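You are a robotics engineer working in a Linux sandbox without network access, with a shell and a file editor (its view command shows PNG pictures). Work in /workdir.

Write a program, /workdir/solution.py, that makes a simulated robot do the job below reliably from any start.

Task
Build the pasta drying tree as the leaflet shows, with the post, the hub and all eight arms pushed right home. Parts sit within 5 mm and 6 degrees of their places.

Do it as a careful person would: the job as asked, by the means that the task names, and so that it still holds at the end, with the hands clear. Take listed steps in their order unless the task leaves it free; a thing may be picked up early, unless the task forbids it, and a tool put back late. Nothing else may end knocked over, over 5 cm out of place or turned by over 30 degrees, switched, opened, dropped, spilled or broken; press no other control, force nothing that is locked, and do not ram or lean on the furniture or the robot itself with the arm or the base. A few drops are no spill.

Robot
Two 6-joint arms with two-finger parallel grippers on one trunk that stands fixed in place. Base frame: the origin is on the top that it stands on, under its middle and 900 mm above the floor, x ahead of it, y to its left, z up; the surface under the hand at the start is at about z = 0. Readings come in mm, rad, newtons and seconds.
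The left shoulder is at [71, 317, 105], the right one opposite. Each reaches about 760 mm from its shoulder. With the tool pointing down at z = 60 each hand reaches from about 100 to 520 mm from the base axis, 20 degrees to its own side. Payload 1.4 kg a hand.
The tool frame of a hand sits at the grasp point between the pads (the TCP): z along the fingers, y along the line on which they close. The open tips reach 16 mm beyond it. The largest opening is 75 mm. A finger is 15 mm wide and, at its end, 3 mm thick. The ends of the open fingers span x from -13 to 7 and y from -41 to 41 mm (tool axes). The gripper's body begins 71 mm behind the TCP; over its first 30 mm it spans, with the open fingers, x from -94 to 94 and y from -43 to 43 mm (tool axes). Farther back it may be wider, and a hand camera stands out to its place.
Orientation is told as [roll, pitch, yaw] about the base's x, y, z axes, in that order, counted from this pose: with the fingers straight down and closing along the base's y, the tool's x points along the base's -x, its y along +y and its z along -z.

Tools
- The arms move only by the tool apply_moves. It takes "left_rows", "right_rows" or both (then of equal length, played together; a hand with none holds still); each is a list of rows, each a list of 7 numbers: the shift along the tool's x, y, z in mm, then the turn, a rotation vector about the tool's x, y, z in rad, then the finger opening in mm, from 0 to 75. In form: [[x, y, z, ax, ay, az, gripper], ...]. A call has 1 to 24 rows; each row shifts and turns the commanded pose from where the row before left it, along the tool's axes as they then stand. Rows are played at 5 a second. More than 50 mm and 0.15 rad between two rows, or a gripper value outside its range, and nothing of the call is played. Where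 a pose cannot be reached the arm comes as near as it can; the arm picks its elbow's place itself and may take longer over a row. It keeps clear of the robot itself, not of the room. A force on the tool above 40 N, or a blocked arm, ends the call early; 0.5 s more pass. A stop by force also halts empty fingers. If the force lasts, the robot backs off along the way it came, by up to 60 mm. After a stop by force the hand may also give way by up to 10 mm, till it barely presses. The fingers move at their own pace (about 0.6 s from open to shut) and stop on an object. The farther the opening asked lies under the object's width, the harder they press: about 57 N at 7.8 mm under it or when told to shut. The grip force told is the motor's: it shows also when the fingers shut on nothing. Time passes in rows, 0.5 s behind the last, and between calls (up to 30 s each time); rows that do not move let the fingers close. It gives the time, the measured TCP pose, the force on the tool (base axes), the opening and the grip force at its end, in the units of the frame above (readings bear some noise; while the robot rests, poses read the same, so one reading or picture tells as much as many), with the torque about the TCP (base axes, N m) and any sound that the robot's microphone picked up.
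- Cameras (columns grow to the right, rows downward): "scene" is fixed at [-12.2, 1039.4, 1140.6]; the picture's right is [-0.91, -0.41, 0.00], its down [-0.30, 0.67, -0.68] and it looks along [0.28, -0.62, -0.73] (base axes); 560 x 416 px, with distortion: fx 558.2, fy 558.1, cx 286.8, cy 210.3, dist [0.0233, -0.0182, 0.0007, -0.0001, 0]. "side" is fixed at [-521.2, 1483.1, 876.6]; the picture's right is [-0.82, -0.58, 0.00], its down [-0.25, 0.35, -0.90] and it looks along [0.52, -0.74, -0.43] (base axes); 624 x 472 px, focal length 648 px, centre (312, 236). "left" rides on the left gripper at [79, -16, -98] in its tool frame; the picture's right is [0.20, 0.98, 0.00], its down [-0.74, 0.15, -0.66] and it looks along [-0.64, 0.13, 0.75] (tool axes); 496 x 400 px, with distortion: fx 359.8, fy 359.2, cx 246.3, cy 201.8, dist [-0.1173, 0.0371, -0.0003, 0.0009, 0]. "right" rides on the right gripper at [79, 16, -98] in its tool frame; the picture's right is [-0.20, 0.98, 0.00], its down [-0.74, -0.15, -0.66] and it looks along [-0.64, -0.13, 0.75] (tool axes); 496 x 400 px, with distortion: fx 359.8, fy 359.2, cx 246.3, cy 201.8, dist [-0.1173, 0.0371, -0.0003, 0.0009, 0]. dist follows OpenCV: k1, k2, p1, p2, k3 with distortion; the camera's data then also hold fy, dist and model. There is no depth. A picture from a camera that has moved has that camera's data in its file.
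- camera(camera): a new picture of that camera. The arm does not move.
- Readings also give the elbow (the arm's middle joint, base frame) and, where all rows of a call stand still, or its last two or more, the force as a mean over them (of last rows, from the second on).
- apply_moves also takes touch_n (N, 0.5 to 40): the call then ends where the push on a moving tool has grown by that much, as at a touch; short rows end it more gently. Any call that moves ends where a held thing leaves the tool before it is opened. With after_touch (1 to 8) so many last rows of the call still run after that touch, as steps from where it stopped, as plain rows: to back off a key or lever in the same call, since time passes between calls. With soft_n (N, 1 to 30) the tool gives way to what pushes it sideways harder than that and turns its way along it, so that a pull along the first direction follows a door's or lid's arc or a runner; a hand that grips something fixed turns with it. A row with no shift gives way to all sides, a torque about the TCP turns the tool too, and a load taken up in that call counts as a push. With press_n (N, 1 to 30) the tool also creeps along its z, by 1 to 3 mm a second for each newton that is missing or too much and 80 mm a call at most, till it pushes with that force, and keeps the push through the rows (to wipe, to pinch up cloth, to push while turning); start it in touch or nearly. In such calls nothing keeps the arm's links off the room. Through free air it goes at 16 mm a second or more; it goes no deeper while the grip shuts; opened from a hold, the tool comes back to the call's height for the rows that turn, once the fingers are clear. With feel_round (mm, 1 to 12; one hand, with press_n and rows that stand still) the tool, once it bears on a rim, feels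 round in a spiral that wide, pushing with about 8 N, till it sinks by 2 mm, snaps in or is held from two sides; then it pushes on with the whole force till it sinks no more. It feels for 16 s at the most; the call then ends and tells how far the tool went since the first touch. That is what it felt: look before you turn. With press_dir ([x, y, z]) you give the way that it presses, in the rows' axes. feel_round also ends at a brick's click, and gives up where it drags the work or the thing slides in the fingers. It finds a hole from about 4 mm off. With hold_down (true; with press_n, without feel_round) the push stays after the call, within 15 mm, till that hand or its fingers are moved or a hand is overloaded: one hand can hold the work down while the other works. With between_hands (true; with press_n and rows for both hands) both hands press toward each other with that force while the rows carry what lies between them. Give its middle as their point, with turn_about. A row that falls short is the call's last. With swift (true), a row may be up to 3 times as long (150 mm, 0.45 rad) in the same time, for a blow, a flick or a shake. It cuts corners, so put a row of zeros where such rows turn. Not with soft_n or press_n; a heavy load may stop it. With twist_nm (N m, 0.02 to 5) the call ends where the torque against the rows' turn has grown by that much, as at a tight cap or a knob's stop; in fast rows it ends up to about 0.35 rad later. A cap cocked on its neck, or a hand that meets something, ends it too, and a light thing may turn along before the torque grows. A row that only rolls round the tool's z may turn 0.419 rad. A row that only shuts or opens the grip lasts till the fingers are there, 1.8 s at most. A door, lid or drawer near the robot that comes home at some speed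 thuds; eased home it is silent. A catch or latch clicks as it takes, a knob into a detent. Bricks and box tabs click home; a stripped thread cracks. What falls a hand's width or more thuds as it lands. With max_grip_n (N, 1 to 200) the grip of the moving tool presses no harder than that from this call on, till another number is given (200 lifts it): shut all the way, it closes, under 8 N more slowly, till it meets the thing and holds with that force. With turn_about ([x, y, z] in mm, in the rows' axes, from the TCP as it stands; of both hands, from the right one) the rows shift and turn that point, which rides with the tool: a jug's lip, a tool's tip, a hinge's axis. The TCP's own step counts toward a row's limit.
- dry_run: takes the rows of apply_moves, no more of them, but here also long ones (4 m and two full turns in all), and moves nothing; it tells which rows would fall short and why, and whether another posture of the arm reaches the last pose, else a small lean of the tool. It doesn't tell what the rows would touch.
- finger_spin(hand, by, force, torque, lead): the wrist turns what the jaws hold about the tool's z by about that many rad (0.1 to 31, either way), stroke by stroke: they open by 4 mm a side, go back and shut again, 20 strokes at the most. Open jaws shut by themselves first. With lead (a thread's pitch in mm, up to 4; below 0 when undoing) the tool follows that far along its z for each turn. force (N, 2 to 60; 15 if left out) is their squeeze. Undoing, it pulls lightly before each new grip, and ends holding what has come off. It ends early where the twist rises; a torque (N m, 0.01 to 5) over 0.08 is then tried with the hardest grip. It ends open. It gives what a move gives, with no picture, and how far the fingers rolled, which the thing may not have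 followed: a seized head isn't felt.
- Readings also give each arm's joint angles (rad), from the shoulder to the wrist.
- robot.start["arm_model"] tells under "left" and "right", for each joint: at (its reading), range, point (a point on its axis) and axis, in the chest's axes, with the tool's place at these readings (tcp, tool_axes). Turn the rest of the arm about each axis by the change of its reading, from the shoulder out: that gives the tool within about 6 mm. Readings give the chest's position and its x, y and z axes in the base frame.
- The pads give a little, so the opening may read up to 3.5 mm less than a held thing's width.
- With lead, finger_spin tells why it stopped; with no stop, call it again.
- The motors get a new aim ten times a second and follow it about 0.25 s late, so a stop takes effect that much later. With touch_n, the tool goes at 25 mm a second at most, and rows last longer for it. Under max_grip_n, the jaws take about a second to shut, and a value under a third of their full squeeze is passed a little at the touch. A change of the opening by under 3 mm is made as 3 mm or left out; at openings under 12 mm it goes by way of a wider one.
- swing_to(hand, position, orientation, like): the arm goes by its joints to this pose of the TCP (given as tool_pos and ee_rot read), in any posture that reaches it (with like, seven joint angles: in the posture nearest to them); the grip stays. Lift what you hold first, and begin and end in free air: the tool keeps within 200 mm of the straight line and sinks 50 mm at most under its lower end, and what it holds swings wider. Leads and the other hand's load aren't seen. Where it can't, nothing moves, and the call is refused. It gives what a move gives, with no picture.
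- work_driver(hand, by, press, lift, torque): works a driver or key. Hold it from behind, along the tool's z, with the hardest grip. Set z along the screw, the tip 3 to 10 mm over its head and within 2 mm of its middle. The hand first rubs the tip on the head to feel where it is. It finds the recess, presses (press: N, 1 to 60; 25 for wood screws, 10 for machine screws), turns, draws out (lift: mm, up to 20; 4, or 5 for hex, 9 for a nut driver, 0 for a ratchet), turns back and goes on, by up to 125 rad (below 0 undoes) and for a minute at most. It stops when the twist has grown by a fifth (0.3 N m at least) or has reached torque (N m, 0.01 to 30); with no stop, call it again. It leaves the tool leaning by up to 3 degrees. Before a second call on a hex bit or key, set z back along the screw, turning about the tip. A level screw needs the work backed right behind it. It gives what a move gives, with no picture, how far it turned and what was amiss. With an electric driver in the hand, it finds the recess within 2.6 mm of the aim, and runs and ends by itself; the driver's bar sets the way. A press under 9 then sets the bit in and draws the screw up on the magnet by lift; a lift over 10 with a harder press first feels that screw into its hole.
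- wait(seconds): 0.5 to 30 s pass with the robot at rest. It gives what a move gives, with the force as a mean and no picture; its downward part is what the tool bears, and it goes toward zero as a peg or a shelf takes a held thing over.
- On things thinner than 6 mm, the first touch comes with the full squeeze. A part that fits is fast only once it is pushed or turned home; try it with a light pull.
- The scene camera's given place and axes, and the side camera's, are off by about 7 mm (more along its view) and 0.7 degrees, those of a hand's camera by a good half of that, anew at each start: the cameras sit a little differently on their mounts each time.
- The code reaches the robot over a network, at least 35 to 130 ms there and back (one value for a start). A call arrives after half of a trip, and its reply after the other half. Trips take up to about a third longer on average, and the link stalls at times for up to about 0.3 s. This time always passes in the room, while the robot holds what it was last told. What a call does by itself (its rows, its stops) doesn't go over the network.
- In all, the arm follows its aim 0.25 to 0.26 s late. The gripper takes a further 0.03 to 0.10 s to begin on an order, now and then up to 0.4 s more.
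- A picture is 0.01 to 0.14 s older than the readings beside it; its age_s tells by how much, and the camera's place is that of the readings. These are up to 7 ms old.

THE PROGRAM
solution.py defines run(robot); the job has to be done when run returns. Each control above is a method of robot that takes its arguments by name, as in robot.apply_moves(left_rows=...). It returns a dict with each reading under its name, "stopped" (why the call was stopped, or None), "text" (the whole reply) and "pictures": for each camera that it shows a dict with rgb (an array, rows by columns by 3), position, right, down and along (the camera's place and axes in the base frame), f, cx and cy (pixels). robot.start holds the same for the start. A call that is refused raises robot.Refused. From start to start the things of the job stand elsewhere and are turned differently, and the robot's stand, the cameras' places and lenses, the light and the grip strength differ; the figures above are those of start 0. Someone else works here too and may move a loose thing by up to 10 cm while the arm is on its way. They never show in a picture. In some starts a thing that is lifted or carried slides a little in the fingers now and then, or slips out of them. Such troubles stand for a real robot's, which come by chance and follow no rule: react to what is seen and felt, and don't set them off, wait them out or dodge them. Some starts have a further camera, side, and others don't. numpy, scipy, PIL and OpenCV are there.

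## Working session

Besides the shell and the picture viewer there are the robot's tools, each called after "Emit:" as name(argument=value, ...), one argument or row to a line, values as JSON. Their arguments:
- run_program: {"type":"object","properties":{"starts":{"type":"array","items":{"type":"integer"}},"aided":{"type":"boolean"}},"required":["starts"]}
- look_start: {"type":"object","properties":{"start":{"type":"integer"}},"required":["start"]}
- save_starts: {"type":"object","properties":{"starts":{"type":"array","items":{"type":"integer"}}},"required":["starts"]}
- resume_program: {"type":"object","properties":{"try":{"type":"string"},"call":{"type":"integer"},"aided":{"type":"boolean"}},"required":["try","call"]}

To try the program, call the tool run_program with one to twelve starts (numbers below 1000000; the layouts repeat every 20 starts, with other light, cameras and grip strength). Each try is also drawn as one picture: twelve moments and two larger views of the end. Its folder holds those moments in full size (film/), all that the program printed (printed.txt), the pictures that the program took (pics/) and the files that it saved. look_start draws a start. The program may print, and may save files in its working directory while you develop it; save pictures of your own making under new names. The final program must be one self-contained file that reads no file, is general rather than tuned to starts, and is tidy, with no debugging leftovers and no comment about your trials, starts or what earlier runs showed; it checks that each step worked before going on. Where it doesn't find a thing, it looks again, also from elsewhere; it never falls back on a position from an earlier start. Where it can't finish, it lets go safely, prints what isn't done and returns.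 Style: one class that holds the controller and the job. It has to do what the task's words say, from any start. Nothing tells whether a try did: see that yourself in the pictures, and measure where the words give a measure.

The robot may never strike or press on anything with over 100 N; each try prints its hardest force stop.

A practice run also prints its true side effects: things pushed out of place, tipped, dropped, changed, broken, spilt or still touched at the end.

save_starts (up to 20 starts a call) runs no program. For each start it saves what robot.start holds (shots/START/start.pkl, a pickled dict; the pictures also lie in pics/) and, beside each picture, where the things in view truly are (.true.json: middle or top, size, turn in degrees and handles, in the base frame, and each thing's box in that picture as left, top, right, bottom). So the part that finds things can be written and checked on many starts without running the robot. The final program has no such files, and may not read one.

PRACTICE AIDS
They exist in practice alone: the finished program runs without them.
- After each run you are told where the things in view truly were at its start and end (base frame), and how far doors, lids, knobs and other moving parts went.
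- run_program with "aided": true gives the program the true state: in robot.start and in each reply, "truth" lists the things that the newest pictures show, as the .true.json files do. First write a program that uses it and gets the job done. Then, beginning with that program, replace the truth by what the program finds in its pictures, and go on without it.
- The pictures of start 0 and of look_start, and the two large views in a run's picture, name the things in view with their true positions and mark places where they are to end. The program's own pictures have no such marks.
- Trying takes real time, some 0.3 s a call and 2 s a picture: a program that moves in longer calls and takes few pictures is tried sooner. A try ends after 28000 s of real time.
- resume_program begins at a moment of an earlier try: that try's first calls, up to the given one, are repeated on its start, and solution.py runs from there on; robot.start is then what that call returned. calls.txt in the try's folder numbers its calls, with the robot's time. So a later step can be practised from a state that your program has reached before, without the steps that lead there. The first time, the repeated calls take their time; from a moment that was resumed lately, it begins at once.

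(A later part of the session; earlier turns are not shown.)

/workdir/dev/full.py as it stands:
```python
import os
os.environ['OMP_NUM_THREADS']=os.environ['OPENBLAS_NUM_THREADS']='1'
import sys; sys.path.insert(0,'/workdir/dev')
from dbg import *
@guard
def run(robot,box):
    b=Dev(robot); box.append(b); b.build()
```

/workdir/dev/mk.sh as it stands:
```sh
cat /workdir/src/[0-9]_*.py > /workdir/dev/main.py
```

Emit:
run_program(
  starts=[60,61,62,63,64,65,66,67,68,72],
)

```text
start 60: the program ran to its end; ended at 1391 s after 879 calls; force stops 0; side effects: none; picture: runs/036_start60/film.png
truly, at the start (base frame, mm): drying tree post middle [360.0, 70.0, 20.0], turned -90.0 degrees; drying tree hub middle [440.0, 365.0, 38.0], turned -90.0 degrees; drying arm middle [420.0, 444.0, 24.0], turned -90.0 degrees; drying arm middle [420.0, 488.0, 24.0], turned -90.0 degrees; drying arm middle [420.0, 532.0, 24.0], turned -90.0 degrees; drying arm middle [420.0, 576.0, 24.0], turned -90.0 degrees; drying arm middle [420.0, -6.0, 24.0], turned -90.0 degrees; drying arm middle [420.0, -50.0, 24.0], turned -90.0 degrees; drying arm middle [420.0, -94.0, 24.0], turned -90.0 degrees; drying arm middle [420.0, -138.0, 24.0], turned -90.0 degrees; pasta dough piece middle [320.0, -360.0, 8.0], turned 100.0 degrees; salad spinner lid middle [658.0, -220.0, 143.0], turned to -0.0 degrees (shut 0.0, open 100.0); spinner basket middle [660.0, -220.0, 57.0], turned to 0.0 degrees (shut 0.0, open 360.0); salad spinner middle [669.0, -220.0, 70.0], turned -90.0 degrees; bean cup middle [289.0, 799.0, 35.0], turned 120.0 degrees; salad spinner crank middle [707.0, -220.0, 184.0], turned to 0.0 degrees (shut 0.0, open 360.0)
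truly, at the end (base frame, mm): drying tree post middle [353.0, 202.0, 144.0], turned 174.0 degrees; drying tree hub middle [353.0, 202.0, 284.0], turned -96.0 degrees; drying arm middle [365.0, 305.0, 277.0], turned 17.0 degrees; drying arm middle [286.0, 280.0, 277.0], turned -146.0 degrees; drying arm middle [251.0, 216.0, 277.0], turned -95.0 degrees; drying arm middle [433.0, 268.0, 278.0], turned -53.0 degrees; drying arm middle [342.0, 100.0, 277.0], turned -3.0 degrees; drying arm middle [456.0, 194.0, 277.0], turned 109.0 degrees; drying arm middle [274.0, 136.0, 277.0], turned -58.0 degrees; drying arm middle [418.0, 122.0, 277.0], turned 42.0 degrees; pasta dough piece middle [320.0, -360.0, 8.0], turned 100.0 degrees; bean cup middle [289.0, 799.0, 35.0], turned 120.0 degrees
truly, parts that move: salad spinner lid turns from 0 (shut) to 100 (open) degrees: -0 at the start, -0 to -0 on the way, -0 at the end; spinner basket turns from 0 (shut) to 360 (open) degrees: 0 at the start, 0 to 0 on the way, 0 at the end; salad spinner crank turns from 0 (shut) to 360 (open) degrees: 0 at the start, 0 to 0 on the way, 0 at the end; mill hopper turns from 0 (shut) to 90 (open) degrees: 0 at the start, 0 to 0 on the way, 0 at the end

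start 61: the program ran to its end; ended at 1242 s after 773 calls; force stops 0; side effects: none; picture: runs/036_start61/film.png
truly, at the start (base frame, mm): drying tree post middle [360.0, 20.0, 20.0], turned -90.0 degrees; drying tree hub middle [485.0, 276.0, 38.0], turned 10.0 degrees; drying arm middle [420.0, 394.0, 24.0], turned -90.0 degrees; drying arm middle [420.0, 438.0, 24.0], turned -90.0 degrees; drying arm middle [420.0, 482.0, 24.0], turned -90.0 degrees; drying arm middle [420.0, 526.0, 24.0], turned -90.0 degrees; drying arm middle [420.0, -56.0, 24.0], turned -90.0 degrees; drying arm middle [420.0, -100.0, 24.0], turned -90.0 degrees; drying arm middle [420.0, -144.0, 24.0], turned -90.0 degrees; drying arm middle [420.0, -188.0, 24.0], turned -90.0 degrees; green pastry board middle [365.0, 170.0, 12.0], turned -90.0 degrees; drying tree foot middle [325.0, 170.0, 21.0], turned -90.0 degrees; pasta dough piece middle [320.0, -410.0, 8.0], turned 100.0 degrees; drying tree leaflet middle [640.0, 250.0, 133.0], turned -90.0 degrees; salad spinner lid middle [658.0, -270.0, 143.0], turned to -0.0 degrees (shut 0.0, open 100.0); spinner basket middle [660.0, -270.0, 57.0], turned to 0.0 degrees (shut 0.0, open 360.0)
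truly, at the end (base frame, mm): drying tree post middle [354.0, 183.0, 144.0], turned -9.0 degrees; drying tree hub middle [355.0, 183.0, 284.0], turned -9.0 degrees; drying arm middle [253.0, 202.0, 277.0], turned -94.0 degrees; drying arm middle [292.0, 265.0, 277.0], turned -149.0 degrees; drying arm middle [374.0, 284.0, 277.0], turned 13.0 degrees; drying arm middle [439.0, 243.0, 278.0], turned -57.0 degrees; drying arm middle [457.0, 169.0, 277.0], turned 106.0 degrees; drying arm middle [414.0, 98.0, 277.0], turned 38.0 degrees; drying arm middle [272.0, 120.0, 277.0], turned -60.0 degrees; drying arm middle [340.0, 81.0, 277.0], turned -5.0 degrees; pasta dough piece middle [320.0, -410.0, 8.0], turned 100.0 degrees; bean cup middle [289.0, 749.0, 35.0], turned 120.0 degrees
truly, parts that move: salad spinner lid turns from 0 (shut) to 100 (open) degrees: -0 at the start, -0 to -0 on the way, -0 at the end; spinner basket turns from 0 (shut) to 360 (open) degrees: 0 at the start, 0 to 0 on the way, 0 at the end; salad spinner crank turns from 0 (shut) to 360 (open) degrees: 0 at the start, 0 to 0 on the way, 0 at the end; middle bench drawer slides from 0 (shut) to 330 (open) mm: 0 at the start, 0 to 0 on the way, 0 at the end
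Setback: the left arm is at a joint limit.

start 62: the program ran to its end; ended at 531 s after 349 calls; force stops 0; side effects: none; picture: runs/036_start62/film.png
truly, at the start (base frame, mm): drying tree post middle [360.0, 70.0, 20.0], turned -90.0 degrees; drying tree hub middle [440.0, 365.0, 38.0], turned -90.0 degrees; drying arm middle [420.0, 444.0, 24.0], turned -90.0 degrees; drying arm middle [420.0, 488.0, 24.0], turned -90.0 degrees; drying arm middle [420.0, 532.0, 24.0], turned -90.0 degrees; drying arm middle [420.0, 576.0, 24.0], turned -90.0 degrees; drying arm middle [420.0, -6.0, 24.0], turned -90.0 degrees; drying arm middle [420.0, -50.0, 24.0], turned -90.0 degrees; drying arm middle [420.0, -94.0, 24.0], turned -90.0 degrees; drying arm middle [420.0, -138.0, 24.0], turned -90.0 degrees; pasta dough piece middle [320.0, -360.0, 8.0], turned 100.0 degrees; salad spinner lid middle [658.0, -220.0, 143.0], turned to -0.0 degrees (shut 0.0, open 100.0); spinner basket middle [660.0, -220.0, 57.0], turned to 0.0 degrees (shut 0.0, open 360.0); salad spinner middle [669.0, -220.0, 70.0], turned -90.0 degrees; bean cup middle [289.0, 799.0, 35.0], turned 120.0 degrees; salad spinner crank middle [707.0, -220.0, 184.0], turned to 0.0 degrees (shut 0.0, open 360.0)
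truly, at the end (base frame, mm): drying tree post middle [360.0, 66.0, 20.0], turned -92.0 degrees; drying tree hub middle [440.0, 365.0, 38.0], turned -90.0 degrees; drying arm middle [420.0, 444.0, 24.0], turned -90.0 degrees; drying arm middle [420.0, 488.0, 24.0], turned -90.0 degrees; drying arm middle [420.0, 532.0, 24.0], turned -90.0 degrees; drying arm middle [420.0, 576.0, 24.0], turned -90.0 degrees; drying arm middle [420.0, -6.0, 24.0], turned -90.0 degrees; drying arm middle [420.0, -50.0, 24.0], turned -90.0 degrees; drying arm middle [420.0, -94.0, 24.0], turned -90.0 degrees; drying arm middle [420.0, -138.0, 24.0], turned -90.0 degrees; pasta dough piece middle [320.0, -360.0, 8.0], turned 100.0 degrees; bean cup middle [289.0, 799.0, 35.0], turned 120.0 degrees; drying tree foot middle [325.0, 220.0, 21.0], turned -90.0 degrees
truly, parts that move: salad spinner lid turns from 0 (shut) to 100 (open) degrees: -0 at the start, -0 to -0 on the way, -0 at the end; spinner basket turns from 0 (shut) to 360 (open) degrees: 0 at the start, 0 to 0 on the way, 0 at the end; salad spinner crank turns from 0 (shut) to 360 (open) degrees: 0 at the start, 0 to 0 on the way, 0 at the end
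Setback: the fingers missed the post.
Setback: the fingers missed the post.
Setback: the fingers missed the post.
Setback: the fingers missed the post.
Setback: the fingers missed the post.
Setback: the fingers missed the post.
Setback: no hand can bring the post to its place.
Setback: no hand can bring the post to its place.
Setback: no hand can bring the post to its place.
Setback: no hand can bring the post to its place.
Setback: no hand can bring the post to its place.
Setback: no hand can bring the post to its place.
Setback: no hand can bring the post to its place.
Setback: no hand can bring the post to its place.
Not home: 1 x post, 1 x hub, 8 x rod.

start 63: the program ran to its end; ended at 1375 s after 848 calls; force stops 0; side effects: none; picture: runs/036_start63/film.png
truly, at the start (base frame, mm): drying tree post middle [360.0, 120.0, 20.0], turned -90.0 degrees; drying tree hub middle [387.0, 424.0, 38.0], turned -157.0 degrees; drying arm middle [420.0, 494.0, 24.0], turned -90.0 degrees; drying arm middle [420.0, 538.0, 24.0], turned -90.0 degrees; drying arm middle [420.0, 582.0, 24.0], turned -90.0 degrees; drying arm middle [420.0, 626.0, 24.0], turned -90.0 degrees; drying arm middle [420.0, 44.0, 24.0], turned -90.0 degrees; drying arm middle [420.0, 0.0, 24.0], turned -90.0 degrees; drying arm middle [420.0, -44.0, 24.0], turned -90.0 degrees; drying arm middle [420.0, -88.0, 24.0], turned -90.0 degrees; pasta dough piece middle [320.0, -310.0, 8.0], turned 100.0 degrees; salad spinner lid middle [658.0, -170.0, 143.0], turned to -0.0 degrees (shut 0.0, open 100.0); spinner basket middle [660.0, -170.0, 57.0], turned to 0.0 degrees (shut 0.0, open 360.0); salad spinner middle [669.0, -170.0, 70.0], turned -90.0 degrees; salad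 spinner crank middle [707.0, -170.0, 184.0], turned to 0.0 degrees (shut 0.0, open 360.0); bean cup middle [289.0, 849.0, 35.0], turned 120.0 degrees
truly, at the end (base frame, mm): drying tree post middle [359.0, 197.0, 144.0], turned 173.0 degrees; drying tree hub middle [359.0, 197.0, 284.0], turned 172.0 degrees; drying arm middle [441.0, 260.0, 277.0], turned -56.0 degrees; drying arm middle [274.0, 138.0, 277.0], turned -53.0 degrees; drying arm middle [297.0, 279.0, 278.0], turned -149.0 degrees; drying arm middle [257.0, 215.0, 277.0], turned -98.0 degrees; drying arm middle [376.0, 299.0, 277.0], turned 14.0 degrees; drying arm middle [346.0, 95.0, 277.0], turned -4.0 degrees; drying arm middle [460.0, 179.0, 277.0], turned -124.0 degrees; drying arm middle [420.0, 114.0, 277.0], turned 39.0 degrees; pasta dough piece middle [320.0, -310.0, 8.0], turned 100.0 degrees; bean cup middle [289.0, 849.0, 35.0], turned 120.0 degrees; green pastry board middle [365.0, 270.0, 12.0], turned -90.0 degrees
truly, parts that move: salad spinner lid turns from 0 (shut) to 100 (open) degrees: -0 at the start, -0 to -0 on the way, -0 at the end; spinner basket turns from 0 (shut) to 360 (open) degrees: 0 at the start, 0 to 0 on the way, 0 at the end; salad spinner crank turns from 0 (shut) to 360 (open) degrees: 0 at the start, 0 to 0 on the way, 0 at the end

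start 64: the program ran to its end; ended at 1342 s after 826 calls; force stops 0; side effects: none; picture: runs/036_start64/film.png
truly, at the start (base frame, mm): drying tree post middle [360.0, 70.0, 20.0], turned -90.0 degrees; drying tree hub middle [468.0, 355.0, 38.0], turned 105.0 degrees; drying arm middle [420.0, 444.0, 24.0], turned -90.0 degrees; drying arm middle [420.0, 488.0, 24.0], turned -90.0 degrees; drying arm middle [420.0, 532.0, 24.0], turned -90.0 degrees; drying arm middle [420.0, 576.0, 24.0], turned -90.0 degrees; drying arm middle [420.0, -6.0, 24.0], turned -90.0 degrees; drying arm middle [420.0, -50.0, 24.0], turned -90.0 degrees; drying arm middle [420.0, -94.0, 24.0], turned -90.0 degrees; drying arm middle [420.0, -138.0, 24.0], turned -90.0 degrees; pasta dough piece middle [320.0, -360.0, 8.0], turned 100.0 degrees; bean cup middle [289.0, 799.0, 35.0], turned 120.0 degrees; salad spinner lid middle [658.0, -220.0, 143.0], turned to -0.0 degrees (shut 0.0, open 100.0); spinner basket middle [660.0, -220.0, 57.0], turned to 0.0 degrees (shut 0.0, open 360.0); salad spinner middle [669.0, -220.0, 70.0], turned -90.0 degrees; salad spinner crank middle [707.0, -220.0, 184.0], turned to 0.0 degrees (shut 0.0, open 360.0)
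truly, at the end (base frame, mm): drying tree post middle [374.0, 192.0, 144.0], turned -99.0 degrees; drying tree hub middle [374.0, 192.0, 284.0], turned 171.0 degrees; drying arm middle [455.0, 256.0, 277.0], turned -54.0 degrees; drying arm middle [312.0, 274.0, 277.0], turned -150.0 degrees; drying arm middle [272.0, 205.0, 277.0], turned -96.0 degrees; drying arm middle [392.0, 294.0, 277.0], turned 14.0 degrees; drying arm middle [362.0, 90.0, 277.0], turned -3.0 degrees; drying arm middle [476.0, 176.0, 277.0], turned -122.0 degrees; drying arm middle [292.0, 129.0, 277.0], turned -60.0 degrees; drying arm middle [436.0, 109.0, 278.0], turned 41.0 degrees; pasta dough piece middle [320.0, -360.0, 8.0], turned 100.0 degrees; bean cup middle [289.0, 799.0, 35.0], turned 120.0 degrees; green pastry board middle [365.0, 220.0, 12.0], turned -90.0 degrees; drying tree foot middle [374.0, 192.0, 21.0], turned -99.0 degrees
truly, parts that move: salad spinner lid turns from 0 (shut) to 100 (open) degrees: -0 at the start, -0 to -0 on the way, -0 at the end; spinner basket turns from 0 (shut) to 360 (open) degrees: 0 at the start, 0 to 0 on the way, 0 at the end; salad spinner crank turns from 0 (shut) to 360 (open) degrees: 0 at the start, 0 to 0 on the way, 0 at the end
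Setback: the move was stopped: stopped in row 7 (left hand): the held thing left the tool; the commanded pose is now the measured one.
Setback: the rod does not come into line.

start 65: the program ran to its end; ended at 1166 s after 707 calls; force stops 0; side effects: none; picture: runs/036_start65/film.png
truly, at the start (base frame, mm): drying tree post middle [360.0, 70.0, 20.0], turned -90.0 degrees; drying tree hub middle [473.0, 323.0, 38.0], turned 41.0 degrees; drying arm middle [420.0, 444.0, 24.0], turned -90.0 degrees; drying arm middle [420.0, 488.0, 24.0], turned -90.0 degrees; drying arm middle [420.0, 532.0, 24.0], turned -90.0 degrees; drying arm middle [420.0, 576.0, 24.0], turned -90.0 degrees; drying arm middle [420.0, -6.0, 24.0], turned -90.0 degrees; drying arm middle [420.0, -50.0, 24.0], turned -90.0 degrees; drying arm middle [420.0, -94.0, 24.0], turned -90.0 degrees; drying arm middle [420.0, -138.0, 24.0], turned -90.0 degrees; pasta dough piece middle [320.0, -360.0, 8.0], turned 100.0 degrees; bean cup middle [289.0, 799.0, 35.0], turned 120.0 degrees; salad spinner lid middle [658.0, -220.0, 143.0], turned to -0.0 degrees (shut 0.0, open 100.0); spinner basket middle [660.0, -220.0, 57.0], turned to 0.0 degrees (shut 0.0, open 360.0); salad spinner middle [669.0, -220.0, 70.0], turned -90.0 degrees; salad spinner crank middle [707.0, -220.0, 184.0], turned to 0.0 degrees (shut 0.0, open 360.0)
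truly, at the end (base frame, mm): drying tree post middle [375.0, 194.0, 144.0], turned -98.0 degrees; drying tree hub middle [375.0, 194.0, 284.0], turned 83.0 degrees; drying arm middle [272.0, 210.0, 277.0], turned -96.0 degrees; drying arm middle [309.0, 274.0, 277.0], turned -147.0 degrees; drying arm middle [390.0, 296.0, 277.0], turned 15.0 degrees; drying arm middle [456.0, 258.0, 278.0], turned -54.0 degrees; drying arm middle [364.0, 92.0, 277.0], turned -3.0 degrees; drying arm middle [478.0, 184.0, 277.0], turned 108.0 degrees; drying arm middle [439.0, 113.0, 277.0], turned 42.0 degrees; drying arm middle [296.0, 129.0, 277.0], turned -58.0 degrees; pasta dough piece middle [320.0, -360.0, 8.0], turned 100.0 degrees; bean cup middle [289.0, 799.0, 35.0], turned 120.0 degrees; green pastry board middle [365.0, 220.0, 12.0], turned -90.0 degrees; drying tree foot middle [375.0, 194.0, 21.0], turned -97.0 degrees
truly, parts that move: salad spinner lid turns from 0 (shut) to 100 (open) degrees: -0 at the start, -0 to -0 on the way, -0 at the end; spinner basket turns from 0 (shut) to 360 (open) degrees: 0 at the start, 0 to 0 on the way, 0 at the end; salad spinner crank turns from 0 (shut) to 360 (open) degrees: 0 at the start, 0 to 0 on the way, 0 at the end; middle bench drawer slides from 0 (shut) to 330 (open) mm: 0 at the start, 0 to 0 on the way, 0 at the end

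start 66: the program ran to its end; ended at 1382 s after 851 calls; force stops 0; side effects: none; picture: runs/036_start66/film.png
truly, at the start (base frame, mm): drying tree post middle [360.0, 20.0, 20.0], turned -90.0 degrees; drying tree hub middle [440.0, 315.0, 38.0], turned -90.0 degrees; drying arm middle [420.0, 394.0, 24.0], turned -90.0 degrees; drying arm middle [420.0, 438.0, 24.0], turned -90.0 degrees; drying arm middle [420.0, 482.0, 24.0], turned -90.0 degrees; drying arm middle [420.0, 526.0, 24.0], turned -90.0 degrees; drying arm middle [420.0, -56.0, 24.0], turned -90.0 degrees; drying arm middle [420.0, -100.0, 24.0], turned -90.0 degrees; drying arm middle [420.0, -144.0, 24.0], turned -90.0 degrees; drying arm middle [420.0, -188.0, 24.0], turned -90.0 degrees; green pastry board middle [365.0, 170.0, 12.0], turned -90.0 degrees; drying tree foot middle [325.0, 170.0, 21.0], turned -90.0 degrees; pasta dough piece middle [320.0, -410.0, 8.0], turned 100.0 degrees; drying tree leaflet middle [640.0, 250.0, 133.0], turned -90.0 degrees; salad spinner lid middle [658.0, -270.0, 143.0], turned to -0.0 degrees (shut 0.0, open 100.0); spinner basket middle [660.0, -270.0, 57.0], turned to 0.0 degrees (shut 0.0, open 360.0)
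truly, at the end (base frame, mm): drying tree post middle [362.0, 178.0, 144.0], turned -9.0 degrees; drying tree hub middle [363.0, 178.0, 284.0], turned -97.0 degrees; drying arm middle [260.0, 191.0, 277.0], turned -94.0 degrees; drying arm middle [442.0, 244.0, 277.0], turned -53.0 degrees; drying arm middle [377.0, 280.0, 277.0], turned 15.0 degrees; drying arm middle [297.0, 258.0, 277.0], turned -147.0 degrees; drying arm middle [465.0, 168.0, 277.0], turned 108.0 degrees; drying arm middle [350.0, 76.0, 277.0], turned -4.0 degrees; drying arm middle [283.0, 113.0, 277.0], turned -57.0 degrees; drying arm middle [427.0, 97.0, 277.0], turned 42.0 degrees; pasta dough piece middle [320.0, -410.0, 8.0], turned 100.0 degrees; bean cup middle [289.0, 749.0, 35.0], turned 120.0 degrees
truly, parts that move: salad spinner lid turns from 0 (shut) to 100 (open) degrees: -0 at the start, -0 to -0 on the way, -0 at the end; spinner basket turns from 0 (shut) to 360 (open) degrees: 0 at the start, 0 to 0 on the way, 0 at the end; salad spinner crank turns from 0 (shut) to 360 (open) degrees: 0 at the start, 0 to 0 on the way, 0 at the end
Setback: the rod does not come into line.

start 67: the program ran to its end; ended at 1259 s after 766 calls; force stops 0; side effects: none; picture: runs/036_start67/film.png
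truly, at the start (base frame, mm): drying tree post middle [360.0, 70.0, 20.0], turned -90.0 degrees; drying tree hub middle [474.0, 349.0, 38.0], turned -21.0 degrees; drying arm middle [420.0, 444.0, 24.0], turned -90.0 degrees; drying arm middle [420.0, 488.0, 24.0], turned -90.0 degrees; drying arm middle [420.0, 532.0, 24.0], turned -90.0 degrees; drying arm middle [420.0, 576.0, 24.0], turned -90.0 degrees; drying arm middle [420.0, -6.0, 24.0], turned -90.0 degrees; drying arm middle [420.0, -50.0, 24.0], turned -90.0 degrees; drying arm middle [420.0, -94.0, 24.0], turned -90.0 degrees; drying arm middle [420.0, -138.0, 24.0], turned -90.0 degrees; pasta dough piece middle [320.0, -360.0, 8.0], turned 100.0 degrees; salad spinner lid middle [658.0, -220.0, 143.0], turned to -0.0 degrees (shut 0.0, open 100.0); spinner basket middle [660.0, -220.0, 57.0], turned to 0.0 degrees (shut 0.0, open 360.0); salad spinner middle [669.0, -220.0, 70.0], turned -90.0 degrees; bean cup middle [289.0, 799.0, 35.0], turned 120.0 degrees; salad spinner crank middle [707.0, -220.0, 184.0], turned to 0.0 degrees (shut 0.0, open 360.0)
truly, at the end (base frame, mm): drying tree post middle [366.0, 194.0, 144.0], turned -98.0 degrees; drying tree hub middle [366.0, 195.0, 284.0], turned -8.0 degrees; drying arm middle [262.0, 205.0, 277.0], turned -94.0 degrees; drying arm middle [382.0, 297.0, 277.0], turned 15.0 degrees; drying arm middle [301.0, 274.0, 277.0], turned -147.0 degrees; drying arm middle [448.0, 258.0, 278.0], turned -55.0 degrees; drying arm middle [353.0, 92.0, 277.0], turned -4.0 degrees; drying arm middle [468.0, 179.0, 277.0], turned -122.0 degrees; drying arm middle [286.0, 130.0, 277.0], turned -58.0 degrees; drying arm middle [429.0, 113.0, 277.0], turned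 41.0 degrees; pasta dough piece middle [320.0, -360.0, 8.0], turned 100.0 degrees; bean cup middle [289.0, 799.0, 35.0], turned 120.0 degrees; green pastry board middle [365.0, 220.0, 12.0], turned -90.0 degrees
truly, parts that move: salad spinner lid turns from 0 (shut) to 100 (open) degrees: -0 at the start, -0 to -0 on the way, -0 at the end; spinner basket turns from 0 (shut) to 360 (open) degrees: 0 at the start, 0 to 0 on the way, 0 at the end; salad spinner crank turns from 0 (shut) to 360 (open) degrees: 0 at the start, 0 to 0 on the way, 0 at the end; west bench drawer slides from 0 (shut) to 330 (open) mm: 0 at the start, 0 to 0 on the way, 0 at the end; middle bench drawer slides from 0 (shut) to 330 (open) mm: 0 at the start, 0 to 0 on the way, 0 at the end
Setback: the rod does not come into line.

start 68: the program ran to its end; ended at 135 s after 68 calls; force stops 0; side effects: none; picture: runs/036_start68/film.png
truly, at the start (base frame, mm): drying tree post middle [310.0, 120.0, 20.0], turned -90.0 degrees; drying tree hub middle [404.0, 416.0, 38.0], turned 28.0 degrees; drying arm middle [370.0, 494.0, 24.0], turned -90.0 degrees; drying arm middle [370.0, 538.0, 24.0], turned -90.0 degrees; drying arm middle [370.0, 582.0, 24.0], turned -90.0 degrees; drying arm middle [370.0, 626.0, 24.0], turned -90.0 degrees; drying arm middle [370.0, 44.0, 24.0], turned -90.0 degrees; drying arm middle [370.0, 0.0, 24.0], turned -90.0 degrees; drying arm middle [370.0, -44.0, 24.0], turned -90.0 degrees; drying arm middle [370.0, -88.0, 24.0], turned -90.0 degrees; pasta dough piece middle [270.0, -310.0, 8.0], turned 100.0 degrees; salad spinner lid middle [608.0, -170.0, 143.0], turned to -0.0 degrees (shut 0.0, open 100.0); spinner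 basket middle [610.0, -170.0, 57.0], turned to 0.0 degrees (shut 0.0, open 360.0); salad spinner middle [619.0, -170.0, 70.0], turned -90.0 degrees; salad spinner crank middle [657.0, -170.0, 184.0], turned to 0.0 degrees (shut 0.0, open 360.0); bean cup middle [239.0, 849.0, 35.0], turned 120.0 degrees
truly, at the end (base frame, mm): drying tree post middle [336.0, 79.0, 20.0], turned -91.0 degrees; drying tree hub middle [404.0, 416.0, 38.0], turned 28.0 degrees; drying arm middle [370.0, 494.0, 24.0], turned -90.0 degrees; drying arm middle [370.0, 538.0, 24.0], turned -90.0 degrees; drying arm middle [370.0, 582.0, 24.0], turned -90.0 degrees; drying arm middle [370.0, 626.0, 24.0], turned -90.0 degrees; drying arm middle [370.0, 44.0, 24.0], turned -90.0 degrees; drying arm middle [370.0, 0.0, 24.0], turned -90.0 degrees; drying arm middle [370.0, -44.0, 24.0], turned -90.0 degrees; drying arm middle [370.0, -88.0, 24.0], turned -90.0 degrees; pasta dough piece middle [270.0, -310.0, 8.0], turned 100.0 degrees; drying tree foot middle [275.0, 270.0, 21.0], turned -90.0 degrees; bean cup middle [239.0, 849.0, 35.0], turned 120.0 degrees; green pastry board middle [315.0, 270.0, 12.0], turned -90.0 degrees
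truly, parts that move: salad spinner lid turns from 0 (shut) to 100 (open) degrees: -0 at the start, -0 to -0 on the way, -0 at the end; spinner basket turns from 0 (shut) to 360 (open) degrees: 0 at the start, 0 to 0 on the way, 0 at the end; salad spinner crank turns from 0 (shut) to 360 (open) degrees: 0 at the start, 0 to 0 on the way, 0 at the end
Setback: the post has been moved.
Setback: no hand can bring the post to its place.
Setback: no hand can bring the post to its place.
Setback: no hand can bring the post to its place.
Setback: no hand can bring the post to its place.
Setback: no hand can bring the post to its place.
Setback: no hand can bring the post to its place.
Setback: no hand can bring the post to its place.
Setback: no hand can bring the post to its place.
Setback: no hand can bring the post to its place.
Setback: no hand can bring the post to its place.
Setback: no hand can bring the post to its place.
Setback: no hand can bring the post to its place.
Setback: no hand can bring the post to its place.
Not home: 1 x post, 1 x hub, 8 x rod.

start 72: the program ran to its end; ended at 1672 s after 1041 calls; force stops 0; side effects: none; picture: runs/036_start72/film.png
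truly, at the start (base frame, mm): drying tree post middle [310.0, 120.0, 20.0], turned -90.0 degrees; drying tree hub middle [390.0, 415.0, 38.0], turned -90.0 degrees; drying arm middle [370.0, 494.0, 24.0], turned -90.0 degrees; drying arm middle [370.0, 538.0, 24.0], turned -90.0 degrees; drying arm middle [370.0, 582.0, 24.0], turned -90.0 degrees; drying arm middle [370.0, 626.0, 24.0], turned -90.0 degrees; drying arm middle [370.0, 44.0, 24.0], turned -90.0 degrees; drying arm middle [370.0, 0.0, 24.0], turned -90.0 degrees; drying arm middle [370.0, -44.0, 24.0], turned -90.0 degrees; drying arm middle [370.0, -88.0, 24.0], turned -90.0 degrees; pasta dough piece middle [270.0, -310.0, 8.0], turned 100.0 degrees; salad spinner lid middle [608.0, -170.0, 143.0], turned to -0.0 degrees (shut 0.0, open 100.0); bean cup middle [239.0, 849.0, 35.0], turned 120.0 degrees; spinner basket middle [610.0, -170.0, 57.0], turned to 0.0 degrees (shut 0.0, open 360.0); salad spinner middle [619.0, -170.0, 70.0], turned -90.0 degrees; salad spinner crank middle [657.0, -170.0, 184.0], turned to 0.0 degrees (shut 0.0, open 360.0)
truly, at the end (base frame, mm): drying tree post middle [369.0, 188.0, 144.0], turned 171.0 degrees; drying tree hub middle [369.0, 188.0, 284.0], turned -99.0 degrees; drying arm middle [387.0, 290.0, 277.0], turned -14.0 degrees; drying arm middle [267.0, 204.0, 277.0], turned -98.0 degrees; drying arm middle [306.0, 270.0, 277.0], turned -148.0 degrees; drying arm middle [452.0, 250.0, 278.0], turned -56.0 degrees; drying arm middle [471.0, 173.0, 277.0], turned -102.0 degrees; drying arm middle [354.0, 86.0, 277.0], turned -5.0 degrees; drying arm middle [288.0, 125.0, 277.0], turned -59.0 degrees; drying arm middle [428.0, 104.0, 277.0], turned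 38.0 degrees; pasta dough piece middle [270.0, -310.0, 8.0], turned 100.0 degrees; green pastry board middle [315.0, 270.0, 12.0], turned -90.0 degrees; bean cup middle [239.0, 849.0, 35.0], turned 120.0 degrees; drying tree foot middle [369.0, 188.0, 21.0], turned -98.0 degrees
truly, parts that move: salad spinner lid turns from 0 (shut) to 100 (open) degrees: -0 at the start, -0 to -0 on the way, -0 at the end; spinner basket turns from 0 (shut) to 360 (open) degrees: 0 at the start, 0 to 0 on the way, 0 at the end; salad spinner crank turns from 0 (shut) to 360 (open) degrees: 0 at the start, 0 to 0 on the way, 0 at the end; west bench drawer slides from 0 (shut) to 330 (open) mm: 0 at the start, 0 to 0 on the way, 0 at the end; middle bench drawer slides from 0 (shut) to 330 (open) mm: 0 at the start, 0 to 0 on the way, 0 at the end
Setback: the post does not go in.
Setback: the move was stopped: stopped in row 6 (left hand): the held thing left the tool; the commanded pose is now the measured one.
```

```bash
cd /workdir; ls runs/036_start62/pics | grep png | tr '\n' ' ' | cut -c1-700; echo; sed -n 1,60p runs/036_start62/calls.txt | cut -c1-130 | grep -v dry_run; cat dev/mont.py
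```

```text
000_left.png 000_right.png 000_scene.png 000_side.png 008_left.png 012_left.png 016_left.png 019_left.png 029_right.png 033_right.png 037_right.png 040_right.png 049_left.png 052_left.png 056_left.png 060_left.png 063_left.png 073_right.png 077_right.png 080_right.png 084_right.png 088_right.png 099_left.png 103_left.png 106_left.png 112_left.png 115_left.png 121_right.png 125_right.png 128_right.png 131_right.png 135_right.png 146_left.png 150_left.png 154_left.png 157_left.png 165_right.png 168_right.png 172_right.png 175_right.png 182_left.png 185_left.png 191_left.png 194_left.png 197_left.png 207_right.png 211_right.png 214_right.png 217_right.png 220_right.png 231_left.png 235_left.png

2 2.5 s apply_moves
4 5.4 s apply_moves
6 9.6 s apply_moves
7 9.6 s camera
9 13.0 s apply_moves
10 13.0 s camera
12 16.5 s apply_moves
13 16.6 s camera
15 20.7 s apply_moves
16 20.7 s camera
18 27.6 s apply_moves
20 28.8 s apply_moves
22 34.0 s apply_moves
23 34.0 s camera
25 40.0 s apply_moves
26 40.1 s camera
28 45.8 s apply_moves
29 45.9 s camera
31 50.1 s apply_moves
32 50.1 s camera
34 57.9 s apply_moves
35 58.7 s apply_moves
37 63.0 s apply_moves
38 63.0 s camera
40 66.5 s apply_moves
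41 66.5 s camera
43 70.5 s apply_moves
44 70.6 s camera
46 75.9 s apply_moves
47 75.9 s camera
49 79.5 s apply_moves
50 79.6 s camera
52 85.9 s apply_moves
54 92.4 s apply_moves
56 94.2 s apply_moves
57 94.3 s camera
59 98.0 s apply_moves
60 98.0 s camera
import sys, cv2, numpy as np, glob, os
def mont(files, out, cols=3, sc=1.0, gam=1.0):
    ims=[]
    for f in files:
        im=cv2.imread(f) if isinstance(f,str) else f
        if gam!=1: im=(255*(im/255.)**gam).astype(np.uint8)
        if sc!=1: im=cv2.resize(im,None,fx=sc,fy=sc,interpolation=cv2.INTER_CUBIC if sc>1 else cv2.INTER_AREA)
        im=im.copy()
        if isinstance(f,str): cv2.putText(im,os.path.basename(f)[:-4],(3,14),0,0.5,(255,255,0),1)
        ims.append(im)
    H=max(i.shape[0] for i in ims); W=max(i.shape[1] for i in ims)
    rows=(len(ims)+cols-1)//cols
    M=np.zeros((rows*H,cols*W,3),np.uint8)
    for k,i in enumerate(ims): M[k//cols*H:k//cols*H+i.shape[0],k%cols*W:k%cols*W+i.shape[1]]=i
    cv2.imwrite(out,M)
if __name__=='__main__':
    a=sys.argv[1].split("_"); run=glob.glob(f"/workdir/runs/{int(a[0]):03d}_"+("start"+a[1] if len(a)>1 else "*"))[0]
    cols=int(sys.argv[2]); sc=float(sys.argv[3])
    fs=[]
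    for a in sys.argv[4:]:
        fs+=sorted(glob.glob(f'{run}/pics/{int(a):03d}_*.png')) if a.isdigit() else sorted(glob.glob(f'{run}/{a}'))
    mont(fs,'/workdir/tmp/m.png',cols,sc)
```

View /workdir/runs/036_start62/film.png

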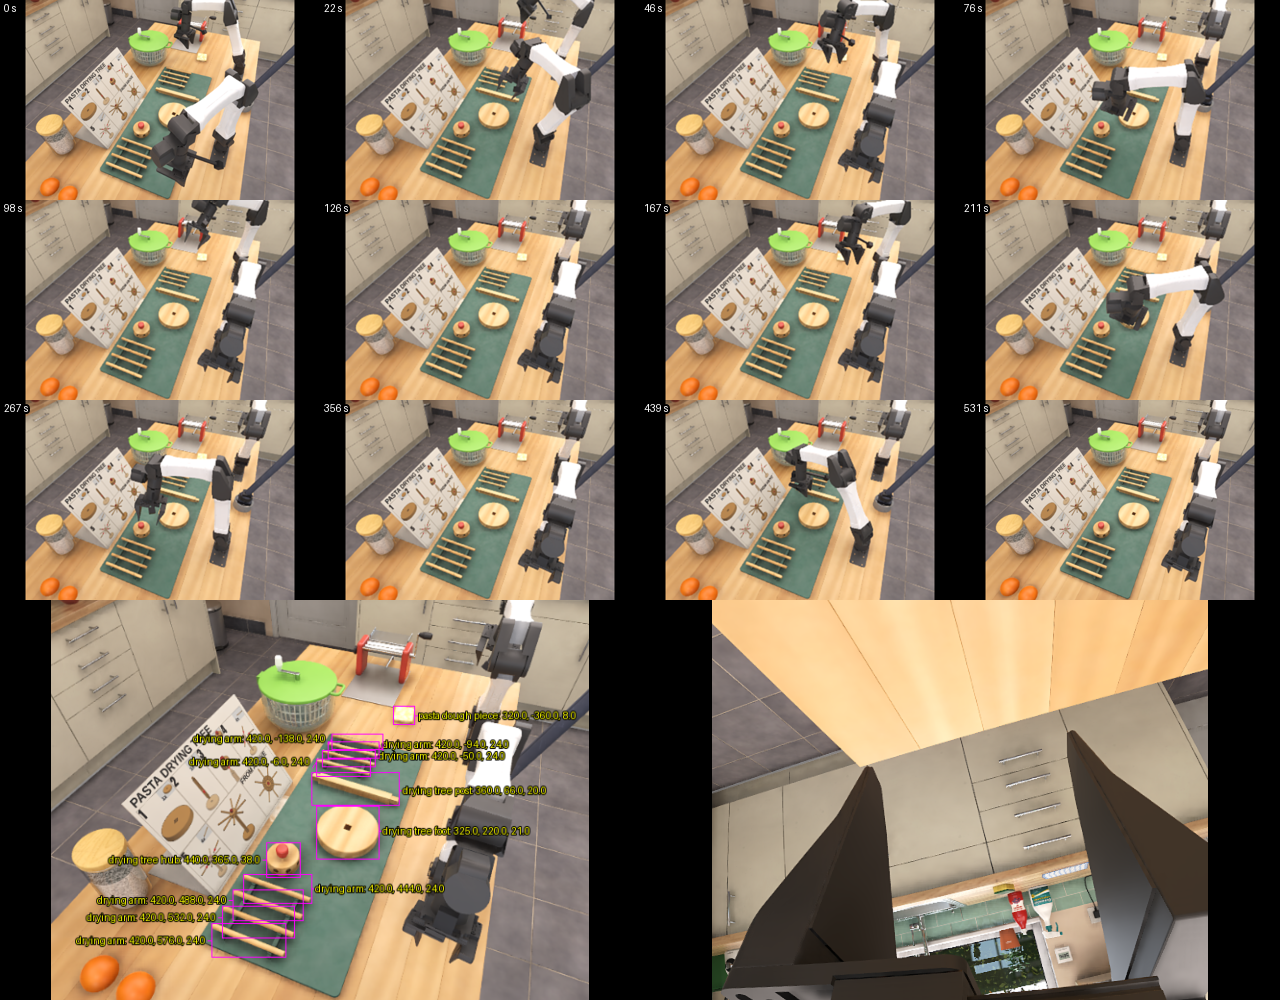

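```bash
cd /workdir; sh dev/mk.sh; cp dev/full.py solution.py; python dev/mont.py 36_62 4 0.62 8 12 16 19 29 33 37 40
```

```text
(no output)
```

Emit:
run_program(
  starts=[62,68],
  aided=true,
)

```text
start 62: the program ran to its end; ended at 594 s after 380 calls; force stops 0; side effects: none; picture: runs/037_start62/film.png
truly, at the start (base frame, mm): drying tree post middle [360.0, 70.0, 20.0], turned -90.0 degrees; drying tree hub middle [440.0, 365.0, 38.0], turned -90.0 degrees; drying arm middle [420.0, 444.0, 24.0], turned -90.0 degrees; drying arm middle [420.0, 488.0, 24.0], turned -90.0 degrees; drying arm middle [420.0, 532.0, 24.0], turned -90.0 degrees; drying arm middle [420.0, 576.0, 24.0], turned -90.0 degrees; drying arm middle [420.0, -6.0, 24.0], turned -90.0 degrees; drying arm middle [420.0, -50.0, 24.0], turned -90.0 degrees; drying arm middle [420.0, -94.0, 24.0], turned -90.0 degrees; drying arm middle [420.0, -138.0, 24.0], turned -90.0 degrees; pasta dough piece middle [320.0, -360.0, 8.0], turned 100.0 degrees; salad spinner lid middle [658.0, -220.0, 143.0], turned to -0.0 degrees (shut 0.0, open 100.0); spinner basket middle [660.0, -220.0, 57.0], turned to 0.0 degrees (shut 0.0, open 360.0); salad spinner middle [669.0, -220.0, 70.0], turned -90.0 degrees; bean cup middle [289.0, 799.0, 35.0], turned 120.0 degrees; salad spinner crank middle [707.0, -220.0, 184.0], turned to 0.0 degrees (shut 0.0, open 360.0)
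truly, at the end (base frame, mm): drying tree post middle [360.0, 56.0, 20.0], turned -94.0 degrees; drying tree hub middle [440.0, 365.0, 38.0], turned -90.0 degrees; drying arm middle [420.0, 445.0, 24.0], turned -90.0 degrees; drying arm middle [420.0, 489.0, 24.0], turned -90.0 degrees; drying arm middle [420.0, 533.0, 24.0], turned -90.0 degrees; drying arm middle [420.0, 577.0, 24.0], turned -90.0 degrees; drying arm middle [420.0, -5.0, 24.0], turned -90.0 degrees; drying arm middle [420.0, -49.0, 24.0], turned -90.0 degrees; drying arm middle [420.0, -93.0, 24.0], turned -90.0 degrees; drying arm middle [420.0, -137.0, 24.0], turned -90.0 degrees; pasta dough piece middle [320.0, -360.0, 8.0], turned 100.0 degrees; bean cup middle [289.0, 799.0, 35.0], turned 120.0 degrees; drying tree foot middle [325.0, 220.0, 21.0], turned -90.0 degrees
truly, parts that move: salad spinner lid turns from 0 (shut) to 100 (open) degrees: -0 at the start, -0 to -0 on the way, -0 at the end; spinner basket turns from 0 (shut) to 360 (open) degrees: 0 at the start, 0 to 0 on the way, 0 at the end; salad spinner crank turns from 0 (shut) to 360 (open) degrees: 0 at the start, 0 to 0 on the way, 0 at the end
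Setback: the fingers missed the post.
Setback: the fingers missed the post.
Setback: the fingers missed the post.
Setback: the fingers missed the post.
Setback: the fingers missed the post.
Setback: the fingers missed the post.
Setback: the fingers missed the post.
Setback: the post has been moved.
Setback: no hand can bring the post to its place.
Setback: no hand can bring the post to its place.
Setback: no hand can bring the post to its place.
Setback: no hand can bring the post to its place.
Setback: no hand can bring the post to its place.
Setback: no hand can bring the post to its place.
real 421 s, cpu 161 s

start 68: the program ran to its end; ended at 784 s after 581 calls; force stops 0; side effects: none; picture: runs/037_start68/film.png
truly, at the start (base frame, mm): drying tree post middle [310.0, 120.0, 20.0], turned -90.0 degrees; drying tree hub middle [404.0, 416.0, 38.0], turned 28.0 degrees; drying arm middle [370.0, 494.0, 24.0], turned -90.0 degrees; drying arm middle [370.0, 538.0, 24.0], turned -90.0 degrees; drying arm middle [370.0, 582.0, 24.0], turned -90.0 degrees; drying arm middle [370.0, 626.0, 24.0], turned -90.0 degrees; drying arm middle [370.0, 44.0, 24.0], turned -90.0 degrees; drying arm middle [370.0, 0.0, 24.0], turned -90.0 degrees; drying arm middle [370.0, -44.0, 24.0], turned -90.0 degrees; drying arm middle [370.0, -88.0, 24.0], turned -90.0 degrees; pasta dough piece middle [270.0, -310.0, 8.0], turned 100.0 degrees; salad spinner lid middle [608.0, -170.0, 143.0], turned to -0.0 degrees (shut 0.0, open 100.0); spinner basket middle [610.0, -170.0, 57.0], turned to 0.0 degrees (shut 0.0, open 360.0); salad spinner middle [619.0, -170.0, 70.0], turned -90.0 degrees; salad spinner crank middle [657.0, -170.0, 184.0],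 turned to 0.0 degrees (shut 0.0, open 360.0); bean cup middle [239.0, 849.0, 35.0], turned 120.0 degrees
truly, at the end (base frame, mm): drying tree post middle [353.0, 206.0, 144.0], turned 169.0 degrees; drying tree hub middle [353.0, 206.0, 284.0], turned -12.0 degrees; drying arm middle [370.0, 494.0, 24.0], turned -90.0 degrees; drying arm middle [370.0, 538.0, 24.0], turned -90.0 degrees; drying arm middle [370.0, 582.0, 24.0], turned -90.0 degrees; drying arm middle [370.0, 626.0, 24.0], turned -90.0 degrees; drying arm middle [333.0, 105.0, 277.0], turned -8.0 degrees; drying arm middle [379.0, 1.0, 24.0], turned -90.0 degrees; drying arm middle [370.0, -44.0, 24.0], turned -90.0 degrees; drying arm middle [370.0, -88.0, 24.0], turned -90.0 degrees; pasta dough piece middle [270.0, -310.0, 8.0], turned 100.0 degrees; bean cup middle [239.0, 849.0, 35.0], turned 120.0 degrees; green pastry board middle [315.0, 270.0, 12.0], turned -90.0 degrees
truly, parts that move: salad spinner lid turns from 0 (shut) to 100 (open) degrees: -0 at the start, -0 to -0 on the way, -0 at the end; spinner basket turns from 0 (shut) to 360 (open) degrees: 0 at the start, 0 to 0 on the way, 0 at the end; salad spinner crank turns from 0 (shut) to 360 (open) degrees: 0 at the start, 0 to 0 on the way, 0 at the end
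Setback: the move was stopped: stopped in row 6 (left hand): the held thing left the tool; the commanded pose is now the measured one.
Setback: there is no clear way for the right arm.
Setback: there is no clear way for the right arm.
Setback: there is no clear way for the right arm.
Setback: there is no clear way for the right arm.
Setback: there is no clear way for the right arm.
Setback: there is no clear way for the right arm.
Setback: there is no clear way for the right arm.
Setback: there is no clear way for the right arm.
Setback: there is no clear way for the right arm.
Setback: there is no clear way for the right arm.
Setback: there is no clear way for the right arm.
Setback: there is no clear way for the right arm.
Not home: 7 x rod.
real 695 s, cpu 171 s
```

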